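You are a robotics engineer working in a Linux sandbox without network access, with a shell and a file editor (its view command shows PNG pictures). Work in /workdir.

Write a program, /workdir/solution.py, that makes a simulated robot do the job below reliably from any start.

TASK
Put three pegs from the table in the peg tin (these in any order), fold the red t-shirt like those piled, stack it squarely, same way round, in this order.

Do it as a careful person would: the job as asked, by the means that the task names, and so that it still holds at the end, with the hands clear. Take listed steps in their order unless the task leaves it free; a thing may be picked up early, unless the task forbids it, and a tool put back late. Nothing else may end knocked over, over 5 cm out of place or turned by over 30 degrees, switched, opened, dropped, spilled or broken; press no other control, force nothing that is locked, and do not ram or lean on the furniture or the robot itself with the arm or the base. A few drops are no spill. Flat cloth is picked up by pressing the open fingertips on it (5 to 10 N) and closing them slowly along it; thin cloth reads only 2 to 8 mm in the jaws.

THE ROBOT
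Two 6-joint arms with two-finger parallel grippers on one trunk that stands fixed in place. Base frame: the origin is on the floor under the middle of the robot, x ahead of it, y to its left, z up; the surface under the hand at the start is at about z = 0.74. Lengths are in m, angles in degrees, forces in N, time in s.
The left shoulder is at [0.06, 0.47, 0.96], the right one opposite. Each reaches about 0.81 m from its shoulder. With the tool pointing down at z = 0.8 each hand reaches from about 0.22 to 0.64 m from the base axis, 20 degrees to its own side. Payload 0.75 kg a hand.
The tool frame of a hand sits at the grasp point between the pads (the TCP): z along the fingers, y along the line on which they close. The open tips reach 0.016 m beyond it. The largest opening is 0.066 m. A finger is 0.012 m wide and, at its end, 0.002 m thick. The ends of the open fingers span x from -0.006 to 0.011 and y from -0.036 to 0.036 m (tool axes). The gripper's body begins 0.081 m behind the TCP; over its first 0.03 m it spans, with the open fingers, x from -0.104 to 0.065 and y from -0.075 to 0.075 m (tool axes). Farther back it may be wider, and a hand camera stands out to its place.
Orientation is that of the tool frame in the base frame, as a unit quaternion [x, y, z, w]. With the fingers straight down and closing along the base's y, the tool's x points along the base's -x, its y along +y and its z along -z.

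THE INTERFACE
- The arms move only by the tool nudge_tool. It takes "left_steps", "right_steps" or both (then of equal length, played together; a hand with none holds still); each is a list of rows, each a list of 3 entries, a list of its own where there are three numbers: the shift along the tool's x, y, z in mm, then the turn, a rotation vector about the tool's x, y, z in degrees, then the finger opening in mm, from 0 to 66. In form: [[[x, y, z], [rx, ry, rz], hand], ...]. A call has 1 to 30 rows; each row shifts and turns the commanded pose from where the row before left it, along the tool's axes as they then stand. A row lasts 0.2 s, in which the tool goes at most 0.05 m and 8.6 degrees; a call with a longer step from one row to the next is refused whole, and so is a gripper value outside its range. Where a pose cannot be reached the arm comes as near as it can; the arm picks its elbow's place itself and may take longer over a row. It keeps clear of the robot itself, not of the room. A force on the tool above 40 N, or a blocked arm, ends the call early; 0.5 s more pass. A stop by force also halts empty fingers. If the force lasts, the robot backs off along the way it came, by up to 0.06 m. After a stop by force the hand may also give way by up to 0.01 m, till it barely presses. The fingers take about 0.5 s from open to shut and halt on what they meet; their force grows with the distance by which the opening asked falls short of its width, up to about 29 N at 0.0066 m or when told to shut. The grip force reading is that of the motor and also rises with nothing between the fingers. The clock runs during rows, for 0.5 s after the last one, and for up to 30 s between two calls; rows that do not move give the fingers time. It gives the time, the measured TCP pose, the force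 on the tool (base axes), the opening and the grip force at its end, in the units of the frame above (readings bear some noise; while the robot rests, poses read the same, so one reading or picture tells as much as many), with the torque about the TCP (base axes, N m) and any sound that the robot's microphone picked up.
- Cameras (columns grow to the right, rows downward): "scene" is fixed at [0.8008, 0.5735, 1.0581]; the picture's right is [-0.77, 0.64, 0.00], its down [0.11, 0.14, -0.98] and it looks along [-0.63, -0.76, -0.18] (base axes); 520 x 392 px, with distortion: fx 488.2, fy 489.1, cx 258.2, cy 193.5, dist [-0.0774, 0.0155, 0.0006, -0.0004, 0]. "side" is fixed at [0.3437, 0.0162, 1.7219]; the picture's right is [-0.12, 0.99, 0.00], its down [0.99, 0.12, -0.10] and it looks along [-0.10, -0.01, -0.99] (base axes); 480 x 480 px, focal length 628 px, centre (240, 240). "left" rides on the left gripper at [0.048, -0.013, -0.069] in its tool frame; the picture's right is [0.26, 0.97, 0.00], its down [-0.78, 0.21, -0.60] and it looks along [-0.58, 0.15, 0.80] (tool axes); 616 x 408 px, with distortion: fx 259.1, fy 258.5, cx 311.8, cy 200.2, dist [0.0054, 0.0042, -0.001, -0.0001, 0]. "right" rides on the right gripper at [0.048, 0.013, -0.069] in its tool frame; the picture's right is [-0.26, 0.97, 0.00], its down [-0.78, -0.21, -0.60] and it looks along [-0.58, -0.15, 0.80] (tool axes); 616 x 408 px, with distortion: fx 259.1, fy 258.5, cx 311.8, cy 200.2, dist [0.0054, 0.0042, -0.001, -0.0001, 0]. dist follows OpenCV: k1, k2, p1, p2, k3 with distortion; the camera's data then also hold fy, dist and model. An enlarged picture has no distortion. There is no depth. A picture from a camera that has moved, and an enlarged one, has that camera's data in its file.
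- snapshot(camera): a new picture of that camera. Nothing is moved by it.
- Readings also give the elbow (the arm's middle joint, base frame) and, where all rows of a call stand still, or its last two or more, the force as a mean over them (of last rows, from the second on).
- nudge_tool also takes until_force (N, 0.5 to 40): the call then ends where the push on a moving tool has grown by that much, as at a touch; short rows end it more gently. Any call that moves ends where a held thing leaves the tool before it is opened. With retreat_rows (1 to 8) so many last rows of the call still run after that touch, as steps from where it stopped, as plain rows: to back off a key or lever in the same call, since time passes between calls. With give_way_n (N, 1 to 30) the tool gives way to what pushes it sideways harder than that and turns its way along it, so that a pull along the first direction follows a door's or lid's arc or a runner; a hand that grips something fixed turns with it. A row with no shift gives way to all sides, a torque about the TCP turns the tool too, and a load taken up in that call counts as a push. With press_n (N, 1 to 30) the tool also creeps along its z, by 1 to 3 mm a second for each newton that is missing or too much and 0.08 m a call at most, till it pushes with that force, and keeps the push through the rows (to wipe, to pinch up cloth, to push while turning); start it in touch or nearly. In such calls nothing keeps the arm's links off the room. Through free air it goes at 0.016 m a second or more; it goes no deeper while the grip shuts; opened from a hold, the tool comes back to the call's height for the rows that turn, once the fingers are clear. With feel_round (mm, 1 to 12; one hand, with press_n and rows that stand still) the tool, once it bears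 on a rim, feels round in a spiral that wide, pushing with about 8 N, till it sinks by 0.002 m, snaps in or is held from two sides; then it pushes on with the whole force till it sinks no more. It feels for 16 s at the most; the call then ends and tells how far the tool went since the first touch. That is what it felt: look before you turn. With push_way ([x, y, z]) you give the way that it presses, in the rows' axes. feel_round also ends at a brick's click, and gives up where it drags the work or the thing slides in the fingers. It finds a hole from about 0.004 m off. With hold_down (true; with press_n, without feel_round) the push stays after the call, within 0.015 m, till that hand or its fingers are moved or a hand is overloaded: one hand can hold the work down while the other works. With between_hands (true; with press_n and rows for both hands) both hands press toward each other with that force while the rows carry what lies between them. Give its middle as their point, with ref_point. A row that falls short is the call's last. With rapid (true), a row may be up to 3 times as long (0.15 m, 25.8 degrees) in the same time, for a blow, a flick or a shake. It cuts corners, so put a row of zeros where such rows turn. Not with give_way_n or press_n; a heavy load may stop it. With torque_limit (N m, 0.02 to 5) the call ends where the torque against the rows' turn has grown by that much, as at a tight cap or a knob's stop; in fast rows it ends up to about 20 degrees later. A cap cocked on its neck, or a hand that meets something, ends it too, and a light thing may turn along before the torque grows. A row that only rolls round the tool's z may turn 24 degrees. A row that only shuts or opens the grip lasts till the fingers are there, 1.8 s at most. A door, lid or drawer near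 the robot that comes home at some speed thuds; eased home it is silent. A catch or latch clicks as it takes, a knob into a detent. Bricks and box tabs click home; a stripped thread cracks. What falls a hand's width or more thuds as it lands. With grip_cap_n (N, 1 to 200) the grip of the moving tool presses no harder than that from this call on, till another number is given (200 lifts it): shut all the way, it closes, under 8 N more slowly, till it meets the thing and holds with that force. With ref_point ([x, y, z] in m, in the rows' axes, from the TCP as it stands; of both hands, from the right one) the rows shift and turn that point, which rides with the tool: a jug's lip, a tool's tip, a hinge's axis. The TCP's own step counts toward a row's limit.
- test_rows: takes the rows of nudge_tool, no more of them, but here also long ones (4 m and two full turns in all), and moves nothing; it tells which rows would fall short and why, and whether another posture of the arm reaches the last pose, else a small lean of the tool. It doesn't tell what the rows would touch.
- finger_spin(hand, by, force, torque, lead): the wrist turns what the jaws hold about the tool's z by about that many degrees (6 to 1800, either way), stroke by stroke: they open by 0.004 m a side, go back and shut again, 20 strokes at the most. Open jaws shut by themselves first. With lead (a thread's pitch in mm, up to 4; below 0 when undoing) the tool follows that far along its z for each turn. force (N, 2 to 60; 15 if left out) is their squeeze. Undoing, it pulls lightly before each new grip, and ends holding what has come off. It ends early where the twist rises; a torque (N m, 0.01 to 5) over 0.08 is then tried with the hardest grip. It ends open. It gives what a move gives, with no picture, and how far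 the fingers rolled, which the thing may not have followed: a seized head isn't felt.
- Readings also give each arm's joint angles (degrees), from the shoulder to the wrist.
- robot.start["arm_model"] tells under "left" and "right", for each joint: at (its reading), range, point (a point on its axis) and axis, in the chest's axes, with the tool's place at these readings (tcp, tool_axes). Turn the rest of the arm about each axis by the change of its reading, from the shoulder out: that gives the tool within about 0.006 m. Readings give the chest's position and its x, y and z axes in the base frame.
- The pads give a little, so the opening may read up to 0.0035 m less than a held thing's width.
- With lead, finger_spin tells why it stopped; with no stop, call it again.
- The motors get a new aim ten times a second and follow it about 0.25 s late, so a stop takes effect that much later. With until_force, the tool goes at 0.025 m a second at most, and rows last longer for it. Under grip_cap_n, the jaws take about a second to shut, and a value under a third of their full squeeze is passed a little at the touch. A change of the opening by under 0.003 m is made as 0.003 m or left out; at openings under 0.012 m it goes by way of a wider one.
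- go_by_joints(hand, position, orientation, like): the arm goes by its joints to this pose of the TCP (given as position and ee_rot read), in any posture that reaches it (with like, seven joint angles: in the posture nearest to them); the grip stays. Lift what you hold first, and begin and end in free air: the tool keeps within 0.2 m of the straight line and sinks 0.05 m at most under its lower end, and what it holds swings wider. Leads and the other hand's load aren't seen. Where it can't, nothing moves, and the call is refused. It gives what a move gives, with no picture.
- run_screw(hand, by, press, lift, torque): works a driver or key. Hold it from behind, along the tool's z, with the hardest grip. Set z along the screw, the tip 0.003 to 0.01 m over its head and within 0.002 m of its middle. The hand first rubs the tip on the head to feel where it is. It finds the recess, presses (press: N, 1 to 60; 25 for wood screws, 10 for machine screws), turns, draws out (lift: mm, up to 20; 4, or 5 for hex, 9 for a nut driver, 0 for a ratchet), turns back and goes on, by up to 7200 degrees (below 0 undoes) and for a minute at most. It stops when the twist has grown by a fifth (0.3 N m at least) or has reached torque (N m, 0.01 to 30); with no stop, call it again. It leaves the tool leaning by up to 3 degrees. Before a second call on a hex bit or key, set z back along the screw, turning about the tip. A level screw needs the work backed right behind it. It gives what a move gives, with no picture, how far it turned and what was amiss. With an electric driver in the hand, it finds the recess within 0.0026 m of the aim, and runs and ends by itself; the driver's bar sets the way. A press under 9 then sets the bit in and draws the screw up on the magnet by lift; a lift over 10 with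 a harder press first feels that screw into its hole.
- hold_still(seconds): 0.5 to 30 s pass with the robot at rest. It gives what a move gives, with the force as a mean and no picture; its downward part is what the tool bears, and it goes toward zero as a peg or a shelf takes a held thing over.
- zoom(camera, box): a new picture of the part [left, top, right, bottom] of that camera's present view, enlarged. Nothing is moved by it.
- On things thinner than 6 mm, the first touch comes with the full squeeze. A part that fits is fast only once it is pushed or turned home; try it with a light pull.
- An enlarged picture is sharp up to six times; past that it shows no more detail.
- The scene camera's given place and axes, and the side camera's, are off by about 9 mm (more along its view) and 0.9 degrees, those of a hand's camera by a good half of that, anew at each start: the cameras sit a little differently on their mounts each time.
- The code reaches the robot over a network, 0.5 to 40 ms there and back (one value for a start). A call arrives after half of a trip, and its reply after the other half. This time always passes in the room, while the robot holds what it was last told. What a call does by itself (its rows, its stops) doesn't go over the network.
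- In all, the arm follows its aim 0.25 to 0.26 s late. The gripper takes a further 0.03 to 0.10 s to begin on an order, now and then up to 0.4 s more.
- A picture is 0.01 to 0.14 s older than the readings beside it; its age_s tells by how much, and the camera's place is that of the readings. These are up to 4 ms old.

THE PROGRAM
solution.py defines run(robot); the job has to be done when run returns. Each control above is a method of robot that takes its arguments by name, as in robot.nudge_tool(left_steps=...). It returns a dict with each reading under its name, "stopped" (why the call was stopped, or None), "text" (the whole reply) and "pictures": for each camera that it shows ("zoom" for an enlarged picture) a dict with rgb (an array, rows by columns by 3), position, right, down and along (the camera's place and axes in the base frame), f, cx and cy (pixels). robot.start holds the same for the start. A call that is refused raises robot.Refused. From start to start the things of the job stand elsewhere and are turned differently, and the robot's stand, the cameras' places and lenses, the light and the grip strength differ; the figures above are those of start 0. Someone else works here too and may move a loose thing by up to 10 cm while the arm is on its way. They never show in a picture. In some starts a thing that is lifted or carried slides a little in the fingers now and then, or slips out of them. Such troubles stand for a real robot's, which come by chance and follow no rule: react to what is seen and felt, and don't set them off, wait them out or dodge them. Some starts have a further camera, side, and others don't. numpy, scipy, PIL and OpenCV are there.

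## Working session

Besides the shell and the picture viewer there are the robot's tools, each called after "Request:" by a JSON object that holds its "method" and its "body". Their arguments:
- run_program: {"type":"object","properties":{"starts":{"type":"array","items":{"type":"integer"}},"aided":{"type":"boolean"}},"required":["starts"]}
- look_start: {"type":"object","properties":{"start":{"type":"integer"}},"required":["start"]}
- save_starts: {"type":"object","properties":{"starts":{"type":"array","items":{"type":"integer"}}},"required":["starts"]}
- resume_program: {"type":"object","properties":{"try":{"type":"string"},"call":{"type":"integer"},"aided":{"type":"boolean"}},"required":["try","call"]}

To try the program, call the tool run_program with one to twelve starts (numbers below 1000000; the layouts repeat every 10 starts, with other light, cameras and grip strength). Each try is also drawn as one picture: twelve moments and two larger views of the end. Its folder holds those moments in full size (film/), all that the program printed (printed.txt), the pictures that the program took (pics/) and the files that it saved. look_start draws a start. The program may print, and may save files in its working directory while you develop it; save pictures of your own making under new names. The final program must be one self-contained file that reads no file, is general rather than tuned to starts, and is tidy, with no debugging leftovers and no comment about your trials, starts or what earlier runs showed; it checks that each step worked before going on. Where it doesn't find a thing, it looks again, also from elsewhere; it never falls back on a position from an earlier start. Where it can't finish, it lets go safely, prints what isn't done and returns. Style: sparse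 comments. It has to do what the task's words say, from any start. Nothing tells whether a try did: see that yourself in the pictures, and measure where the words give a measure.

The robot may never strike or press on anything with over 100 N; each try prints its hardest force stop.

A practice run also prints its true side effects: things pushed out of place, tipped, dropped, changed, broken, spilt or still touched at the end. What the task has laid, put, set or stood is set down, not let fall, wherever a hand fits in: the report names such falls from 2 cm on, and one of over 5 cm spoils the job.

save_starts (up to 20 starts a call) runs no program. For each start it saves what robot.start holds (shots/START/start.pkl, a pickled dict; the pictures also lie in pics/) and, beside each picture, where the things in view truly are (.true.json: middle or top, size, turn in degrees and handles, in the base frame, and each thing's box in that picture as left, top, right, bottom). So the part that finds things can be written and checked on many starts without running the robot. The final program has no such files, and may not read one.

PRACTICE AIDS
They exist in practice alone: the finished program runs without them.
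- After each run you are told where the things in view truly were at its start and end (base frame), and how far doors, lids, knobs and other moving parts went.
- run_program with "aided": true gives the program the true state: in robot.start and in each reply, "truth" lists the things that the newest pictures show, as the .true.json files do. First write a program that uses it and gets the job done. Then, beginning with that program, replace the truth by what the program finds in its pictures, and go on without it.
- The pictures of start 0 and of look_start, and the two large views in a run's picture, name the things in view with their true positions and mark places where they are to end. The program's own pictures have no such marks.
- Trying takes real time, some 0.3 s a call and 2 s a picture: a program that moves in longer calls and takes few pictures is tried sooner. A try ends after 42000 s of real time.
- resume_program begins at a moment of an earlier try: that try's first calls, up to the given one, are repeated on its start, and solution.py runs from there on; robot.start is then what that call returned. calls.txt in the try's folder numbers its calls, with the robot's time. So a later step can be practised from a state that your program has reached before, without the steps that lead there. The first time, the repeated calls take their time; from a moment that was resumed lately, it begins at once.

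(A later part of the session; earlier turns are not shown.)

```bash
cd /workdir && sed -n 261,520p src/d_shirt.py; cat src/e_run.py; cat dev/spy.py dev/exp17.py dev/build.sh dev/load.py dev/stages.py
```

```text
    def stretch(self, edges):
        return max(self.body.arm[h].radius(edge) for h, (edge, _) in edges.items())

    def sides(self):
        """For each hand, the sign of its side across the shirt, as it will lie face down."""
        return {h: SIDE[h] * (1 if self.cloth.face_up else -1) for h in HANDS}

    def shoulders(self, at):
        (u, v), edges = self.outline(), {}
        for h, side in self.sides().items():
            out = min(at, (side * v[u > -0.12]).max(initial=0.03) - 0.015)
            edges[h] = (to_table(self.place, [u[abs(v - side * out) < 0.006].max(initial=-0.1), side * out]),
                        -way(self.place[2] + 20 * side))
        return edges

    def hem_corners(self):
        outward = {h: way(self.place[2] + 135 * side) for h, side in self.sides().items()}
        return {h: (self.cloth.tip(out, self.outline()[0] < -0.26), -out) for h, out in outward.items()}

    def line(self, place, span, z, yaws):
        return self.pair({h: to_table(place, [0, SIDE[h] * span / 2]) for h in HANDS}, z, yaws)

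    def lay(self, held, length, span, end, travel, toe):
        """Hangs the shirt from the hands and lays it out, going that far along x to the end."""
        body, yaws = self.body, {h: -SIDE[h] * toe for h in HANDS}
        start, drag = end[0] - travel, abs(travel) - length

        def at(x, height):
            return self.line(np.r_[x, end[1], 0], span, TABLE + height, yaws)

        def on_slope(height):
            left = height - 0.025 + max(drag + 0.025, 0) * min(1, (height - 0.025) / 0.15)
            return at(end[0] - np.sign(travel) * min(left, abs(travel)), height)

        here = np.mean([p[0] for p in held.values()])
        lifted = here + np.clip(start - here, -0.22, 0.22)
        legs = [leg({h: p + 0.06 * UP for h, p in held.items()}, speed=0.15), leg(at((here + lifted) / 2, 0.2))]
        turn = wrap(bearing((held["left"] - held["right"])[:2]) - 90)
        if abs(turn) > 35:
            legs[1:] = [leg(self.line(np.r_[0.4, end[1], turn / 2], min(span, 0.24), TABLE + 0.24,
                                      {h: (held[h][3] + yaws[h]) / 2 for h in HANDS})), leg(at((0.4 + lifted) / 2, 0.3))]
        down = [leg(on_slope(height)) for height in (length - 0.03, 0.175, 0.1, 0.05, 0.025)]
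        body.move(*legs, leg(at(lifted, length + 0.06)), leg(at(start, length + 0.06)),
                  leg(at(start, length + 0.03), rows=3))
        body.move(*down)
        return self.put_down(at(end[0], 0.008), {h: (0.022 * np.sign(travel), 0.008 * SIDE[h]) for h in HANDS})

    def lay_away(self, held):
        return held and self.lay(held, 0.39, 0.284, (COLLAR_X + 0.41, self.middle), 0.41, 35)

    def spread_by_hem(self, edges):
        return self.lay_away(self.take(edges, 0.02, 0.034, 20))

    def spread_by_shoulders(self, edges):
        held = self.take(edges, 0.018, 0.032, 40)
        if held:
            span = norm((held["left"] - held["right"])[:2]) + 0.003
            self.lay(held, 0.35, span, (COLLAR_X + 0.052 + 0.55 * (span / 2 - 0.13), self.middle), -0.4, 70)

    def heap_aside(self):
        """Gathers the shirt up on the left, with its hem toward the robot."""
        held = self.take(dict(zip(HANDS[::-1], self.hem_corners().values())), 0.02, 0.034, 20)
        return held and self.lay(held, 0.39, 0.24, (0.3, self.middle + 0.11), -0.13, 50)

    def open_heap(self, swap):
        """Hangs the heap from two of its corners; with swap, from the near ones, each in the other hand."""
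        self.see_heap()
        corners, middle = self.cloth.corners(), self.cloth.points.mean(0)
        pairs = [dict(zip(HANDS, ((p, unit(middle - p)) for p in sorted(two, key=lambda p: -p[1]))))
                 for two in combinations(corners, 2)]
        if swap:
            edges = min(pairs, key=lambda e: e["left"][0][0] + e["right"][0][0])
        else:
            edges = min(pairs, key=lambda e: abs(norm(e["left"][0] - e["right"][0]) - 0.26)
                        + 5 * max(self.stretch(e), 0.68))
        yaw = bearing(edges["right"][0] - edges["left"][0]) + 90
        held = self.take(edges, 0.025, 0.045, 40, dict.fromkeys(HANDS, yaw), 0.06)
        if held and swap:
            spots = self.lay_in_line(held, yaw)
            for _ in range(2):
                self.see()
                edges = {h: (self.cloth.tip(way(out), norm(self.cloth.points - spots[was]) < 0.08), -way(out))
                         for h, was, out in (("left", "right", -55), ("right", "left", -125))}
                held = self.take(edges, 0.022, 0.036, 40, {"left": -115, "right": -35})
                if held:
                    break
        self.lay_away(held)
        return bool(held)

    def lay_in_line(self, held, yaw):
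        """Lays the held corners one behind the other, where each hand reaches both; gives their spots."""
        spots = {"left": np.array([0.275, -0.01]), "right": np.array([0.505, -0.01])}
        ends = self.stances({h: pose(spots[h], TABLE + 0.008, min(held[h][3] + 80 - yaw, 85)) for h in HANDS}, 30)

        def on_the_way(t, up):
            poses = {h: held[h] + t * (ends[h] - held[h]) for h in HANDS}
            across = (poses["left"] - poses["right"])[:2]
            wider = max(0.21 + 0.03 * t - norm(across), 0) / 2 * unit(across)
            return leg({h: shifted(p, SIDE[h] * wider, up) for h, p in poses.items()})

        self.body.move(leg({h: p + 0.03 * UP for h, p in held.items()}, speed=0.15),
                       *[on_the_way(t, 0.08) for t in (0, 0.33, 0.67)],
                       leg({h: p + 0.07 * UP for h, p in ends.items()}),
                       leg({h: p + 0.012 * UP for h, p in ends.items()}, speed=0.12))
        self.put_down(ends, dict.fromkeys(HANDS, (0, 0)))
        return spots

    # ------------------------------------------------------------ folding

    def lay_over(self, held, spots, height, sweep, yaws=None):
        """Lays the held edges over to the spots, in an arc too low to drag the rest along."""
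        half = {h: norm(spots[h] - p[:2]) / 2 for h, p in held.items()}
        ends = self.stances({h: pose(spots[h], TABLE + height, yaws[h] if yaws else p[3]) for h, p in held.items()})

        def at(t, trail):
            rise = {h: max(min((1 - abs(2 * t - 1)) * half[h] + 0.014, 0.9 * half[h] + 0.004), height * (t > 0.5))
                    for h in held}
            return leg({h: raised(p + t * (ends[h] - p), TABLE + rise[h] + trail) + dip(ends[h], 0)
                        for h, p in held.items()}, speed=0.15, rows=2)

        arrived = self.body.move(at(0.02, 0.016), at(0.2, 0.016), at(0.42, 0.016), at(0.6, 0.008), at(0.8, 0), at(1, 0.008))
        if not arrived and all(norm(self.body.aim(h)[:2] - p[:2]) < 1.3 * half[h] for h, p in held.items()):
            ends, sweep = {h: p + 0.01 * UP for h, p in held.items()}, -sweep / 2
        self.put_down(ends, {h: sweep * unit(spots[h] - p[:2]) for h, p in held.items()})

    def fold_side(self, hand, part):
        """Folds in what lies farthest out there on that hand's side; False if little does."""
        side, half = -SIDE[hand], self.width / 2 - NARROWER[part]
        along, out = way(self.place[2]), side * way(self.place[2] + 90)
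        u, v = self.outline()
        if part == "sleeve":
            edge = self.cloth.tip(out + 0.2 * along, u > -0.23)
        elif part == "hem":
            edge = self.cloth.tip(out, abs(u - u[side * v > half + 0.02].min(initial=0) - UP_HEM) < 0.004)
        else:
            edge = self.cloth.tip(out)
        flap = (edge - self.place[:2]) @ out - half
        if flap < 0.026:
            return False
        bite = min(0.017, flap / 2)
        held = self.take({hand: (edge, -out)}, bite, bite + 0.015, 10)
        if held:
            grip = held[hand][:2]
            self.lay_over(held, {hand: grip - 2 * max((grip - self.place[:2]) @ out - half, 0.008) * out}, 0.016, 0.03)
        self.see()
        return True

    def take_end(self, bite, inset, toe, margin):
        """Takes the two corners of the end that is toward the robot."""
        (u, v), grips = self.outline(), {}
        top = np.percentile(u, 99.7)
        for h in HANDS:
            at = -SIDE[h] * (np.percentile(-SIDE[h] * v[abs(top - u - bite - 0.01) < 0.015], 99) - inset)
            end = top if toe else u[abs(v - at) < 0.008].max()
            grips[h] = to_table(self.place, [end - bite, at]), -way(self.place[2] - SIDE[h] * toe)
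        depth = max(self.cloth.depth(*grip) for grip in grips.values())
        edges = {h: (point - depth * inward, inward) for h, (point, inward) in grips.items()}
        yaws = {h: wrap(bearing(inward) + 90, -90, 180) for h, (_, inward) in grips.items()}
        return self.take(edges, depth, depth + margin, 20, yaws, 0.06, FIRM)

    def fold_over(self):
        """Lays the shoulders over onto the hem, so that the chest shows."""
        held = self.take_end(*TAKE_SHOULDERS)
        if held:
            u, v = self.outline()
            top, hem = np.percentile(u, [99.8, 1])
            aside = np.diff([np.percentile(v[abs(u - at) < 0.03], [2, 98]).mean() for at in (top - 0.07, hem + 0.06)])
            spots = {h: to_table(self.place, to_thing(self.place, p[:2]) * [-1, 1]
                                 + np.r_[2 * (top - self.length - OVER), aside - WIDER * SIDE[h]]) for h, p in held.items()}
            self.lay_over(held, spots, *LAY, dict.fromkeys(HANDS, -90))

    def see_packet(self):
        self.see(TABLE + 0.012, 0.7)
        place = bounds(self.cloth.mask)[0]
        self.place = np.r_[place[:2], wrap(place[2], 180, 90)]
        return np.ptp(self.outline(), axis=1)

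    def fold(self):
        for hand in HANDS:
            for part in NARROWER:
                self.fold_side(hand, part)
        if abs(self.outline()[1]).max() > self.width / 2 + 0.025:
            raise GiveUp("the shirt's sides didn't stay folded in")
        for _ in range(3):
            self.fold_over()
            length, width = self.see_packet()
            if length < -HEM - 0.06:
                break
        if length > self.length + 0.06:
            raise GiveUp("the shirt wasn't folded over")

    # ------------------------------------------------------------ stacking

    def fetch_pile(self):
        """Pushes the pile in line between the folded shirt and the robot."""
        room, behind = self.room, self.outline()[0].max() + GAP + self.length / 2
        room.seek_pile()
        goal = np.r_[to_table(self.place, [behind, 0]), self.place[2] - 180]
        if room.slide_pile(goal, np.array([0.014, 0.009, 5]), self.cloth.mask) > 3:
            raise GiveUp("the pile couldn't be brought within both hands' reach")

    def stack(self):
        """Takes the folded shirt by its fold and draws it up onto the pile, with only its end trailing."""
        pile = self.room.pile
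        held = self.take_end(*TAKE_FOLD)
        if not held:
            return False
        start = np.r_[to_table(self.place, [self.outline()[0].max(), 0]), self.place[2]]
        end = np.r_[to_table(pile.place, [-self.length / 2 - ONWARD, 0]), pile.place[2] + 180]
        grips = {h: to_thing(start, p[:2]) - [0, TAUT * SIDE[h]] for h, p in held.items()}

        def at(short, height):
            t = 1 - short / norm((end - start)[:2])
            place = start + t * (end - start)
            return self.pair({h: to_table(place, grip) for h, grip in grips.items()}, pile.z + height,
                             {h: p[3] + place[2] - start[2] for h, p in held.items()})

        self.body.move(leg({h: p + 0.03 * UP for h, p in held.items()}, speed=0.1),
                       *[leg(at(*stop), speed=SPEED) for stop in PATH[:2]])
        for stop in PATH[2:]:
            self.body.move(leg(at(*stop), speed=SPEED))
        self.put_down(at(0, DROP), dict.fromkeys(HANDS, SWEEP * way(end[2])))
        pile.colour = "stacked"
        return True

    def see_stack(self):
        """How far the shirt stands out over each of the pile's four edges."""
        room, pile = self.room, self.room.pile
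        views = []
        for turn in (-35, 35):
            views += room.look_from({"right": room.lookout("right", pile.place, turn), "left": room.stand_by(pile.place)})
        views += room.look_from({"right": pose(pile.place[:2] + 0.02, TABLE + 0.33, 0, -18)})
        self.cloth = Cloth(views, room.table, pile.z + 0.012, 0.7)
        points = to_thing(pile.place, self.cloth.points)
        return np.r_[points.max(0), -points.min(0)] - np.tile([self.length, self.width], 2) / 2


def path(height, radius):
    short = 0.209 - np.sqrt(radius ** 2 - height ** 2)
    return [(0.225, height - 0.03), (0.5 * (0.209 + short), height + 0.005), (short, height),
            (0.45 * short, 0.55 * height + 0.012), (0.008, 0.035)]


SHOULDER, UP_HEM, OVER, WIDER, FIRM = 0.14, 0.04, 0.02, 0.002, 0.0019
NARROWER = {"sleeve": 0.011, "hem": 0.015, "rest": 0.015}
TAKE_SHOULDERS = 0.048, 0.02, 30, 0.011
LAY = 0.03, 0.026
TAKE_FOLD = 0.022, 0.018, 0, 0.014
GAP, ONWARD, TAUT, SPEED, DROP, SWEEP = 0.033, 0.005, 0.002, 0.14, 0.018, 0.014
PATH = path(0.12, 0.185)


# ---------------------------------------------------------------- the job

def work(room, undone):
    room.survey()
    if not room.stow_pegs():
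        raise GiveUp("a peg couldn't be taken")
    undone.pop(0)
    folder = Folder(room)
    folder.make_room()
    folder.spread()
    folder.fold()
    undone.pop(0)
    folder.fetch_pile()
    for _ in range(2):
        if folder.stack():
            break
        folder.see_packet()
    over = folder.see_stack()
    if over.min() < -0.025 or over.max() > 0.015:
        raise GiveUp("the shirt doesn't lie squarely on the pile")
    undone.pop(0)


def run(robot):
    room = Room(robot)
    undone = ["pegs in the tin", "shirt folded", "shirt stacked"]
    try:
        work(room, undone)
    except GiveUp as reason:
        print(f"Stopped: {reason}.")
    for name, put_back in (("pile back in its place", room.return_pile), ("tin back in its place", room.return_tin)):
        try:
            if not put_back():
                undone.append(name)
        except GiveUp:
            undone.append(name)
    room.body.travel({h: pose((0.3, 0.2 * SIDE[h]), 1.05, 0) for h in HANDS}, dict.fromkeys(HANDS, OPEN))
    print("Not done: " + ", ".join(undone) + "." if undone else "Done.")


# dev only: records every call
import pickle as _pk, time as _tm, traceback as _tb, sys as _sys
_LOG=[]; _TXT=[]; _T0=_tm.time(); _G={'spy':None,'stage':'','n':0}
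class _Late(BaseException): pass
def _fmt(x):
    if isinstance(x,(np.ndarray,float)): return str(np.round(x,3).tolist())
    if isinstance(x,dict): return '{'+', '.join(f'{k}:{_fmt(v)}' for k,v in x.items())+'}'
    if isinstance(x,(tuple,list)): return '('+' '.join(map(_fmt,x))+')'
    return str(x)
def say(*a):
    _TXT.append(' '.join(map(_fmt,a)))
    with open('log.txt','a') as f: f.write(_TXT[-1]+'\n')
def _dump(): _pk.dump(_LOG,open('log.pkl','wb'))
def _who():
    return '<'.join([f.name for f in _tb.extract_stack()[::-1] if f.name not in('_who','note','call','move','look','<listcomp>','<dictcomp>','travel','can','run','_run','_w','look_from')][:4])
class Spy:
    def __init__(s,r):
        s.r=r; s.Refused=r.Refused; s.start=r.start; s.n=0; s.body=None; s.truth={}; s.note(r.start,'start',{})
    def note(s,o,name,kw):
        e={k:v for k,v in o.items() if k!='pictures'}; e.update(n=s.n,call=name,who=_who(),kw=kw,pictures={})
        for c,p in (o.get('pictures') or {}).items():
            e['pictures'][c]=dict(p,rgb=None,jpg=cv2.imencode('.jpg',p['rgb'],[cv2.IMWRITE_JPEG_QUALITY,97,cv2.IMWRITE_JPEG_SAMPLING_FACTOR,cv2.IMWRITE_JPEG_SAMPLING_FACTOR_444])[1])
        if s.body: e['offsets']={h:a.offsets.copy() for h,a in s.body.arm.items()}
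        for t in o.get('truth') or []: s.truth[t['name']]=t
        _LOG.append(e)
    def __getattr__(s,name):
        def call(**kw):
            if _tm.time()-_T0>LIMIT: raise _Late()
            try: o=getattr(s.r,name)(**kw)
            except s.r.Refused as x: say('REFUSED',name,_who(),x); raise
            s.n+=1; s.note(o,name,kw)
            if name=='test_rows' and 'fall short' in o['text']: say(f'#{s.n}',_who(),o['text'][:150].replace('\n',' '))
            return o
        return call
def peek(tag,cams=('side','scene')):
    spy=_G['spy']
    for c in cams:
        if c in spy.start['pictures']: spy.snapshot(camera=c); _LOG[-1]['tag']=tag
    t=spy.truth.get('red t-shirt')
    if t: say('   PEEK',tag,{k:v for k,v in t.items() if k not in('name','corners')})
def _wrap(cls,name,after=None,before=None):
    f=getattr(cls,name)
    def _w(self,*a,**k):
        n=len(_LOG); t=_tm.process_time()
        if before: before(self,a,k)
        r=f(self,*a,**k)
        if after: after(self,a,k,r,n)
        return r
    setattr(cls,name,_w)
_mv=Body.move
def move(body,*legs,**kw):
    spy=_G['spy']; spy.body=body; who=_who()
    plan=body.plan(legs); goal={h:body.arm[h].true_pose(*r[-1][1]) for h,r in plan.items()}
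    ok=_mv(body,*legs,**kw); o=body.now
    say(f"#{spy.n} {who} rows {len(next(iter(plan.values())))} t {o['t']} real {_tm.time()-_T0:.0f}",'' if ok else f"FAILED {o['stopped']}",*[f"\n     {h[0]} {np.round(g[:3],3).tolist()} {np.round(g[3:]).tolist()} e {np.round((body.at(h)-g)[:3]*1e3).tolist()} F {o[h+'_force']} w {o[h+'_gripper_width']*1e3:.1f}" for h,g in goal.items()])
    first=who.split('<')[0]
    if first in('lay','stack','lay_over'):
        _G['n']+=1; peek(f"{_G['stage']}>{first}{_G['n']}",('scene',))
    if any(k in who for k in CLOSE) and first in('pinch','put_down','let_go','stack','lay_over'):
        for h in plan: spy.snapshot(camera=h); _LOG[-1]['close']=(_G['stage'],who)
    return ok
Body.move=move
def _seen(self,a,k,r,n):
    _G['k']=_G.get('k',0)+1; _G['n']=0
    tag=_G['stage']=f"{_G['k']}"+'.'+_who().split('<')[1]
    for e in _LOG[n:]: e['tag']=tag
    say('SEE',tag,'' if r is None else r,'place',self.place,'pile',self.room.pile.place); peek(tag); _dump()
for _n in('see','see_heap','see_stack'): _wrap(Folder,_n,_seen)
_wrap(Cloth,'locate',lambda c,a,k,r,n:say('LOCATE',r,'misfit',c.misfit(r),'sleeves',c.sleeves(r),'up',c.face_up))
_wrap(Folder,'take',lambda c,a,k,r,n:say('TAKE',_who(),a,'->',r))
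_wrap(Room,'survey',lambda c,a,k,r,n:say('pile',c.pile.place,c.pile.length,c.pile.width,c.pile.z,'tin',c.tin,'pegs',*c.pegs))
_wrap(Room,'plan_push',lambda c,a,k,r,n:say('PUSH from',a[0],'skew',c.skew[2],'goal',a[1],'->',r and (r[0],r[1],r[2][0],r[2][-1])))
_run=run; LIMIT=7500; CLOSE=('take_end','stack','fold_over')
def run(robot):
    spy=_G['spy']=Spy(robot); S=IDS.get(round(float(robot.start['pictures']['scene']['position'][0]),4))
    try:
        variant(S); _run(spy)
        globals()['LIMIT']=1e9; n=len(_LOG); peek('end'); extra(S)
    except (Exception,_Late): say(_tb.format_exc()); print(_tb.format_exc()[-200:])
    _dump()
def variant(S): pass
def extra(S): pass
def variant(S):
    N=lambda a,b:dict(NARROWER=dict(sleeve=a,hem=b,rest=b))
    V={0:{},
       1:dict(PATH=path(.08,.19),TAKE_SHOULDERS=(.055,.02,30,.011),LAY=(.04,.02)),
       2:dict(PATH=path(.14,.185),TAKE_FOLD=(.028,.018,0,.014),LAY=(.024,.03),SHOULDER=.13),
       3:dict(PATH=path(.10,.18),TAKE_SHOULDERS=(.042,.018,30,.013),TAKE_FOLD=(.022,.018,20,.014),OVER=.015),
       4:dict(PATH=path(.12,.175),TAKE_SHOULDERS=(.05,.022,15,.011),TAKE_FOLD=(.016,.016,0,.016),UP_HEM=.06),
       5:dict(PATH=path(.10,.195),TAKE_SHOULDERS=(.048,.016,40,.011),TAKE_FOLD=(.022,.024,0,.018),DROP=.025,SHOULDER=.13),
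       6:dict(PATH=path(.16,.185),LAY=(.036,.032),TAKE_FOLD=(.028,.014,0,.018),SPEED=.2,**N(.009,.013)),
       7:dict(PATH=path(.06,.195),TAKE_SHOULDERS=(.055,.024,30,.009),TAKE_FOLD=(.034,.02,0,.014),SWEEP=.022,OVER=.025),
       8:dict(PATH=path(.12,.195),LAY=(.05,.02),TAKE_FOLD=(.022,.012,0,.014),TAUT=.005,UP_HEM=.025,SHOULDER=.13),
       9:dict(PATH=path(.10,.185),TAKE_SHOULDERS=(.062,.022,25,.009),SPEED=.22,ONWARD=.012,**N(.014,.018)),
       10:dict(PATH=path(.14,.195),TAKE_SHOULDERS=(.048,.014,30,.011),TAKE_FOLD=(.028,.022,20,.014),DROP=.012,WIDER=.006),
       11:dict(PATH=path(.08,.18),LAY=(.03,.014),TAKE_FOLD=(.018,.018,0,.02),SWEEP=.006,DROP=.03,SHOULDER=.13)}[((S or 28)-28)%12]
    globals().update(V); say('VARIANT',S,V)
#!/bin/sh
# usage: dev/build.sh dev/expN.py
cd /workdir; cat src/[a-y]_*.py dev/ids.py dev/spy.py $1 > solution.py; python -m pyflakes solution.py 2>/dev/null; python -c "import ast;ast.parse(open('solution.py').read())"
import pickle,glob,sys
exec(''.join(open(f).read() for f in sorted(glob.glob('/workdir/src/[a-y]_*.py'))))
exec(open('/workdir/dev/show.py').read())
def load(d):
    L=pickle.load(open(f'/workdir/runs/{d}/log.pkl','rb')); last={}
    for e in L:
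        last.update({k:v for k,v in e.items() if k.startswith(('left_','right_')) or k=='t'})
        for k,v in last.items(): e.setdefault(k,v)
    return L
def rgb_of(p): return cv2.imdecode(p['jpg'],1) if p.get('rgb') is None else p['rgb']
def views_of(L,es):
    arms={h:Arm(h,L[0]) for h in HANDS}; out=[]
    for e in es:
        for h in HANDS:
            if h in e['pictures']:
                if 'offsets' in e: arms[h].offsets=e['offsets'][h]
                p=dict(e['pictures'][h]); p['rgb']=rgb_of(p)
                v=View(p,arms[h],(np.array(e[h+'_position']),Rotation.from_quat(e[h+'_ee_rot']).as_matrix())); v.rgb=cv2.undistort(p['rgb'],v.lens,np.array(p.get('dist',[0.]*5))); v.e=e; v.hand=h; out.append(v)
    return out
def save(name,img): cv2.imwrite('/workdir/tmp/'+name,np.ascontiguousarray(np.uint8(np.clip(img,0,255))[...,::-1]))
def plan_rgb(V,z):
    acc=np.zeros((ROWS,COLUMNS,3)); w=np.zeros((ROWS,COLUMNS))
    for v in V:
        s=v.shows(v.clear,z)*((v.place[2]-z)/norm(np.dstack([SPOTS-v.place[:2],np.full((ROWS,COLUMNS),v.place[2]-z)])))**8
        acc+=v.flat(v.rgb,z)*s[...,None]; w+=s
    return acc/(w[...,None]+1e-9)
def tagged(L,tag): return views_of(L,[e for e in L if e.get('tag')==tag])
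def cut(o,x0=.74,x1=.2,y0=.3,y1=-.3):
    a,b=cell([x0,y0]).astype(int),cell([x1,y1]).astype(int); return np.uint8(o[a[0]:b[0],a[1]:b[1]].clip(0,255))
def peeked(L,tag,cam,k=-1):
    es=[e for e in L if e.get('tag')==tag and cam in e['pictures']]
    return rgb_of(es[k]['pictures'][cam]) if es else np.zeros((300,300,3),np.uint8)
def redcrop(im,size=260,pad=30):
    r=im.astype(float); m=(r[...,0]>1.45*r[...,1])&(r[...,2]>.85*r[...,1])&(r[...,0]>60)
    if m.sum()<50: return cv2.resize(im,(size,size))
    y,x=np.nonzero(largest(grow(m,4))); h=max(np.ptp(y),np.ptp(x))/2+pad; c=((x.min()+x.max())/2,(y.min()+y.max())/2)
    return cv2.resize(cv2.getRectSubPix(im,(int(2*h),int(2*h)),c),(size,size),interpolation=cv2.INTER_CUBIC)
exec(open('/workdir/dev/load.py').read())
# usage: RUN starts pattern cols [size]   (pattern = regex on view tags)
import re
run,starts,pat,cols=sys.argv[1],sys.argv[2].split(','),sys.argv[3],int(sys.argv[4]); size=int(sys.argv[5]) if len(sys.argv)>5 else 250; ims=[]
for s in starts:
    L=load(f'{run}_start{s}')
    tags=[t for t in dict.fromkeys(e['tag'] for e in L if e.get('tag') and 'right' in e['pictures']) if re.search(pat,t)]
    for tag in tags:
        V=tagged(L,tag)
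        if V[0].e['who'].startswith('see_stack'):
            t=[t for e in L if e['n']<=V[-1].e['n'] for t in e.get('truth') or [] if 'yellow' in t['name']][-1]; c=t['centre']
            o=np.uint8(plan_rgb(V,.795)); drawbox(o,np.r_[c[:2],t['yaw']+90],(.229,.189)); o=cut(o,c[0]+.18,c[0]-.18,c[1]+.18,c[1]-.18)
        else: o=cut(plan_rgb(V,.746),y0=.29,y1=-.25)
        ims.append(label(cv2.resize(o,(size,size),interpolation=cv2.INTER_CUBIC),f'{s} {tag}'))
    if len(sys.argv)<7: ims+=[np.zeros((size,size,3),np.uint8)]*(-len(ims)%cols)
save('a.png',grid(ims,cols))
```

```bash
cd /workdir && grep -n -A2 -E "pick_peg|place_peg" runs/017_start31/log.txt | grep -v "^--" | sed -n 1,150p | cut -c1-200
```

```text
24:#23 pick_peg<stow_pegs<work<<module> rows 8 t 35.0 real 171  
25-     l [0.459, 0.17, 1.04] [-55.0, 0.0, 0.0] e [-3.0, -1.0, -0.0] F [-7.9, 4.3, -3.5] w 66.0 
26-     r [0.328, -0.158, 0.81] [72.0, 8.0, 24.0] e [5.0, 1.0, 6.0] F [1.5, 0.8, 2.4] w 66.0
27:#25 pick_peg<stow_pegs<work<<module> rows 2 t 36.2 real 178  
28-     r [0.332, -0.147, 0.795] [73.0, 8.0, 24.0] e [1.0, -4.0, 1.0] F [-3.0, -4.2, 1.1] w 66.0
29:#27 pick_peg<stow_pegs<work<<module> rows 5 t 37.9 real 184  
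30-     r [0.33, -0.148, 0.747] [73.0, 8.0, 24.0] e [5.0, -1.0, 4.0] F [-1.3, -1.2, 2.2] w 36.0
31:#28 pick_peg<stow_pegs<work<<module> rows 8 t 40.5 real 194  
32-     r [0.33, -0.148, 0.787] [73.0, 8.0, 24.0] e [2.0, -2.0, -4.0] F [2.2, 1.3, -3.7] w 14.1
33:#29 place_peg<stow_pegs<work<<module> rows 6 t 42.5 real 202  
34-     l [0.459, 0.17, 1.04] [-55.0, 0.0, 0.0] e [-3.0, -1.0, -1.0] F [-4.3, 3.1, -2.4] w 66.0 
35-     r [0.533, -0.15, 0.831] [39.0, 22.0, 15.0] e [-5.0, -2.0, -15.0] F [-0.2, -0.8, -2.1] w 14.1
36:#31 place_peg<stow_pegs<work<<module> rows 5 t 44.2 real 210  
37-     r [0.68, -0.152, 0.809] [15.0, 32.0, 9.0] e [-5.0, 2.0, -1.0] F [-9.0, -5.1, 1.8] w 14.1
38:#32 place_peg<stow_pegs<work<<module> rows 5 t 45.7 real 216  
39-     r [0.685, -0.154, 0.759] [15.0, 32.0, 9.0] e [-4.0, 5.0, 2.0] F [-9.4, -5.5, 3.9] w 14.1
40:#33 place_peg<stow_pegs<work<<module> rows 6 t 48.0 real 224  
41-     r [0.685, -0.154, 0.85] [15.0, 32.0, 9.0] e [-5.0, 1.0, -22.0] F [-0.5, -0.5, -3.6] w 23.1
42:#35 pick_peg<stow_pegs<work<<module> rows 11 t 51.0 real 233  
43-     l [0.459, 0.17, 1.04] [-55.0, 0.0, 0.0] e [-2.0, -0.0, -1.0] F [-3.1, 2.5, -1.7] w 66.0 
44-     r [0.265, -0.261, 0.81] [55.0, -0.0, 21.0] e [5.0, 2.0, 6.0] F [1.8, -0.5, 2.3] w 66.0
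45:#37 pick_peg<stow_pegs<work<<module> rows 2 t 52.1 real 238  
46-     r [0.266, -0.259, 0.795] [55.0, -0.0, 21.0] e [4.0, 2.0, 6.0] F [0.3, 0.9, 2.3] w 66.0
47:#39 pick_peg<stow_pegs<work<<module> rows 5 t 53.9 real 243  
48-     r [0.262, -0.262, 0.744] [55.0, -0.0, 21.0] e [5.0, 2.0, 5.0] F [1.0, 0.8, 1.9] w 36.4
49:#40 pick_peg<stow_pegs<work<<module> rows 8 t 56.5 real 251  
50-     r [0.262, -0.262, 0.784] [55.0, -0.0, 21.0] e [1.0, -1.0, -0.0] F [2.6, 0.8, -3.6] w 15.1
51:#41 place_peg<stow_pegs<work<<module> rows 9 t 59.1 real 260  
52-     l [0.459, 0.17, 1.04] [-55.0, 0.0, 0.0] e [-1.0, -0.0, -1.0] F [-2.0, 1.5, -0.5] w 66.0 
53-     r [0.548, -0.214, 0.842] [30.0, 25.0, 14.0] e [-7.0, 0.0, -12.0] F [-0.8, -0.5, -3.2] w 15.1
54:#43 place_peg<stow_pegs<work<<module> rows 5 t 60.7 real 269  
55-     r [0.714, -0.186, 0.82] [15.0, 40.0, 11.0] e [-4.0, 3.0, -2.0] F [-10.6, -3.5, 1.1] w 15.1
56:#44 place_peg<stow_pegs<work<<module> rows 5 t 62.2 real 275  
57-     r [0.718, -0.189, 0.768] [15.0, 40.0, 11.0] e [-3.0, 4.0, 2.0] F [-8.4, -3.9, 3.0] w 15.1
58:#45 place_peg<stow_pegs<work<<module> rows 6 t 64.6 real 283  
59-     r [0.718, -0.189, 0.85] [15.0, 40.0, 11.0] e [-6.0, 2.0, -22.0] F [-0.7, 0.0, -3.1] w 24.1
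60:#47 pick_peg<stow_pegs<work<<module> rows 12 t 67.7 real 291  
61-     l [0.459, 0.17, 1.04] [-55.0, 0.0, 0.0] e [-1.0, -0.0, -1.0] F [-1.3, 1.5, 0.3] w 66.0 
62-     r [0.235, -0.165, 0.81] [53.0, -17.0, 20.0] e [6.0, 1.0, 4.0] F [0.8, 0.6, 3.0] w 65.5
63:#49 pick_peg<stow_pegs<work<<module> rows 2 t 68.8 real 296  
64-     r [0.235, -0.168, 0.795] [52.0, -17.0, 20.0] e [4.0, 2.0, 4.0] F [0.8, 1.4, 2.0] w 65.5
65:#51 pick_peg<stow_pegs<work<<module> rows 5 t 70.5 real 301  
66-     r [0.231, -0.169, 0.747] [52.0, -17.0, 20.0] e [5.0, 1.0, 4.0] F [0.4, -0.1, 2.0] w 35.7
67:#52 pick_peg<stow_pegs<work<<module> rows 8 t 73.1 real 310  
68-     r [0.231, -0.169, 0.787] [52.0, -17.0, 20.0] e [3.0, -2.0, -3.0] F [2.5, 1.2, -3.8] w 3.1
69:#53 pick_peg<stow_pegs<work<<module> rows 2 t 74.2 real 315  
70-     r [0.231, -0.169, 0.751] [52.0, -17.0, 20.0] e [5.0, -1.0, 4.0] F [-1.1, -1.2, 1.7] w 3.1
71:#54 pick_peg<stow_pegs<work<<module> rows 1 t 75.2 real 318  
72-     r [0.231, -0.169, 0.751] [52.0, -17.0, 20.0] e [5.0, 0.0, 4.0] F [-1.4, -1.3, 2.9] w 36.0
73-#55 seek_tin<seek_pegs<stow_pegs<work rows 12 t 78.1 real 325  
79:#62 pick_peg<stow_pegs<work<<module> rows 9 t 83.6 real 344  
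80-     l [0.459, 0.17, 1.04] [-55.0, 0.0, 0.0] e [-3.0, 1.0, 0.0] F [-7.7, 5.3, -4.2] w 66.0 
81-     r [0.224, -0.159, 0.81] [50.0, -24.0, 19.0] e [3.0, 2.0, 5.0] F [1.2, 1.4, 1.8] w 66.0
82:#64 pick_peg<stow_pegs<work<<module> rows 2 t 84.7 real 349  
83-     r [0.223, -0.162, 0.795] [50.0, -24.0, 19.0] e [3.0, 3.0, 4.0] F [-0.2, 1.2, 1.3] w 66.0
84:#66 pick_peg<stow_pegs<work<<module> rows 5 t 86.3 real 354  
85-     r [0.219, -0.165, 0.748] [49.0, -24.0, 19.0] e [3.0, 2.0, 4.0] F [-0.3, 0.2, 2.8] w 35.5
86:#67 pick_peg<stow_pegs<work<<module> rows 8 t 88.9 real 361  
87-     r [0.219, -0.165, 0.788] [49.0, -24.0, 19.0] e [3.0, -1.0, -4.0] F [2.4, 2.5, -3.8] w 3.1
88:#68 pick_peg<stow_pegs<work<<module> rows 2 t 89.8 real 366  
89-     r [0.219, -0.165, 0.752] [49.0, -24.0, 19.0] e [5.0, -0.0, 3.0] F [-1.9, 0.1, 2.5] w 3.1
90:#69 pick_peg<stow_pegs<work<<module> rows 1 t 90.8 real 369  
91-     r [0.219, -0.165, 0.752] [49.0, -24.0, 19.0] e [3.0, -1.0, 2.0] F [-2.2, -1.5, 1.7] w 36.0
92-#70 seek_tin<seek_pegs<stow_pegs<work rows 11 t 93.5 real 376  
98:#77 pick_peg<stow_pegs<work<<module> rows 9 t 98.9 real 396  
99-     l [0.459, 0.17, 1.04] [-55.0, 0.0, 0.0] e [-4.0, -0.0, -0.0] F [-9.0, 5.7, -3.9] w 66.0 
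100-     r [0.219, -0.153, 0.81] [47.0, -27.0, 18.0] e [5.0, 2.0, 6.0] F [1.2, 1.2, 2.0] w 65.6
101:#79 pick_peg<stow_pegs<work<<module> rows 2 t 100.0 real 401  
102-     r [0.218, -0.156, 0.795] [47.0, -27.0, 18.0] e [4.0, 2.0, 4.0] F [0.8, 1.7, 2.3] w 65.6
103:#81 pick_peg<stow_pegs<work<<module> rows 5 t 101.6 real 407  
104-     r [0.213, -0.158, 0.749] [47.0, -27.0, 18.0] e [5.0, 1.0, 4.0] F [0.4, -0.5, 2.2] w 36.0
105:#82 pick_peg<stow_pegs<work<<module> rows 8 t 104.2 real 417  
106-     r [0.213, -0.158, 0.789] [47.0, -27.0, 18.0] e [6.0, -1.0, -5.0] F [5.2, 2.9, -6.0] w 3.1
107:#83 pick_peg<stow_pegs<work<<module> rows 2 t 105.1 real 421  
108-     r [0.213, -0.158, 0.753] [47.0, -27.0, 18.0] e [6.0, -0.0, 5.0] F [-0.5, -1.0, 4.6] w 3.1
109:#84 pick_peg<stow_pegs<work<<module> rows 1 t 106.0 real 425  
110-     r [0.213, -0.158, 0.753] [47.0, -27.0, 18.0] e [6.0, 0.0, 4.0] F [0.0, 0.7, 2.4] w 36.0
111-#85 seek_tin<seek_pegs<stow_pegs<work rows 11 t 108.8 real 433  
117:#92 pick_peg<stow_pegs<work<<module> rows 9 t 114.1 real 455  
118-     l [0.459, 0.17, 1.04] [-55.0, 0.0, 0.0] e [-3.0, 1.0, 1.0] F [-6.5, 3.9, -2.6] w 66.0 
119-     r [0.213, -0.146, 0.81] [45.0, -31.0, 18.0] e [5.0, 0.0, 4.0] F [1.8, 0.4, 1.6] w 66.0
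120:#94 pick_peg<stow_pegs<work<<module> rows 2 t 115.2 real 460  
121-     r [0.211, -0.149, 0.795] [41.0, -31.0, 18.0] e [6.0, 1.0, 5.0] F [1.8, 0.8, 2.4] w 66.0
122:#96 pick_peg<stow_pegs<work<<module> rows 5 t 116.9 real 467  
123-     r [0.205, -0.15, 0.749] [42.0, -31.0, 18.0] e [6.0, -1.0, 3.0] F [-0.7, -1.4, 2.2] w 35.9
124:#97 pick_peg<stow_pegs<work<<module> rows 8 t 119.5 real 478  
125-     r [0.205, -0.15, 0.789] [42.0, -31.0, 18.0] e [4.0, -2.0, -6.0] F [3.2, 2.1, -6.6] w 3.1
126:#98 pick_peg<stow_pegs<work<<module> rows 2 t 120.5 real 482  
127-     r [0.205, -0.15, 0.753] [42.0, -31.0, 18.0] e [5.0, -0.0, 5.0] F [-1.5, -0.8, 3.6] w 3.1
128:#99 pick_peg<stow_pegs<work<<module> rows 1 t 122.2 real 489  
129-     r [0.205, -0.15, 0.753] [42.0, -31.0, 18.0] e [5.0, 1.0, 5.0] F [0.4, 1.4, 0.0] w 35.9
130-#100 seek_tin<seek_pegs<stow_pegs<work rows 11 t 125.1 real 500  
136:#107 pick_peg<stow_pegs<work<<module> rows 9 t 130.3 real 523  
137-     l [0.459, 0.17, 1.04] [-55.0, 0.0, 0.0] e [-4.0, 1.0, 0.0] F [-8.3, 5.6, -3.9] w 66.0 
138-     r [0.223, -0.127, 0.81] [26.0, -21.0, 11.0] e [5.0, -0.0, 6.0] F [-0.6, 0.3, 3.1] w 66.0
139:#109 pick_peg<stow_pegs<work<<module> rows 2 t 131.3 real 529  
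140-     r [0.208, -0.135, 0.795] [23.0, -21.0, 11.0] e [8.0, -1.0, 4.0] F [1.7, 0.4, 2.9] w 66.0
141:#111 pick_peg<stow_pegs<work<<module> rows 5 t 133.1 real 536  
142-     r [0.201, -0.134, 0.747] [23.0, -30.0, 11.0] e [0.0, -2.0, 1.0] F [-3.4, -3.4, 1.9] w 36.0
143:#112 pick_peg<stow_pegs<work<<module> rows 8 t 135.6 real 546  
144-     r [0.201, -0.134, 0.787] [23.0, -21.0, 11.0] e [5.0, -5.0, -10.0] F [4.6, 5.2, -11.5] w 14.3
145:#113 place_peg<stow_pegs<work<<module> rows 10 t 138.4 real 559  
146-     l [0.459, 0.17, 1.04] [-55.0, 0.0, 0.0] e [-3.0, 1.0, 0.0] F [-4.6, 3.9, -3.4] w 66.0 
147-     r [0.514, -0.156, 0.857] [18.0, 15.0, 10.0] e [-4.0, -1.0, -15.0] F [-0.2, -1.0, -3.9] w 14.1
148:#115 place_peg<stow_pegs<work<<module> rows 6 t 140.2 real 568  
149-     r [0.697, -0.169, 0.835] [15.0, 36.0, 10.0] e [-3.0, 1.0, 0.0] F [-5.7, -3.3, 2.0] w 14.1
150:#116 place_peg<stow_pegs<work<<module> rows 5 t 141.7 real 576  
151-     r [0.7, -0.17, 0.776] [15.0, 36.0, 10.0] e [0.0, 5.0, 11.0] F [-11.8, -6.0, 6.8] w 14.1
152:#117 place_peg<stow_pegs<work<<module> rows 6 t 144.5 real 589  
153-     r [0.7, -0.17, 0.85] [15.0, 36.0, 10.0] e [-5.0, 1.0, -22.0] F [0.0, 0.3, -3.8] w 23.1
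154-#118 seek_tin<seek_pegs<stow_pegs<work rows 6 t 146.2 real 596  
```

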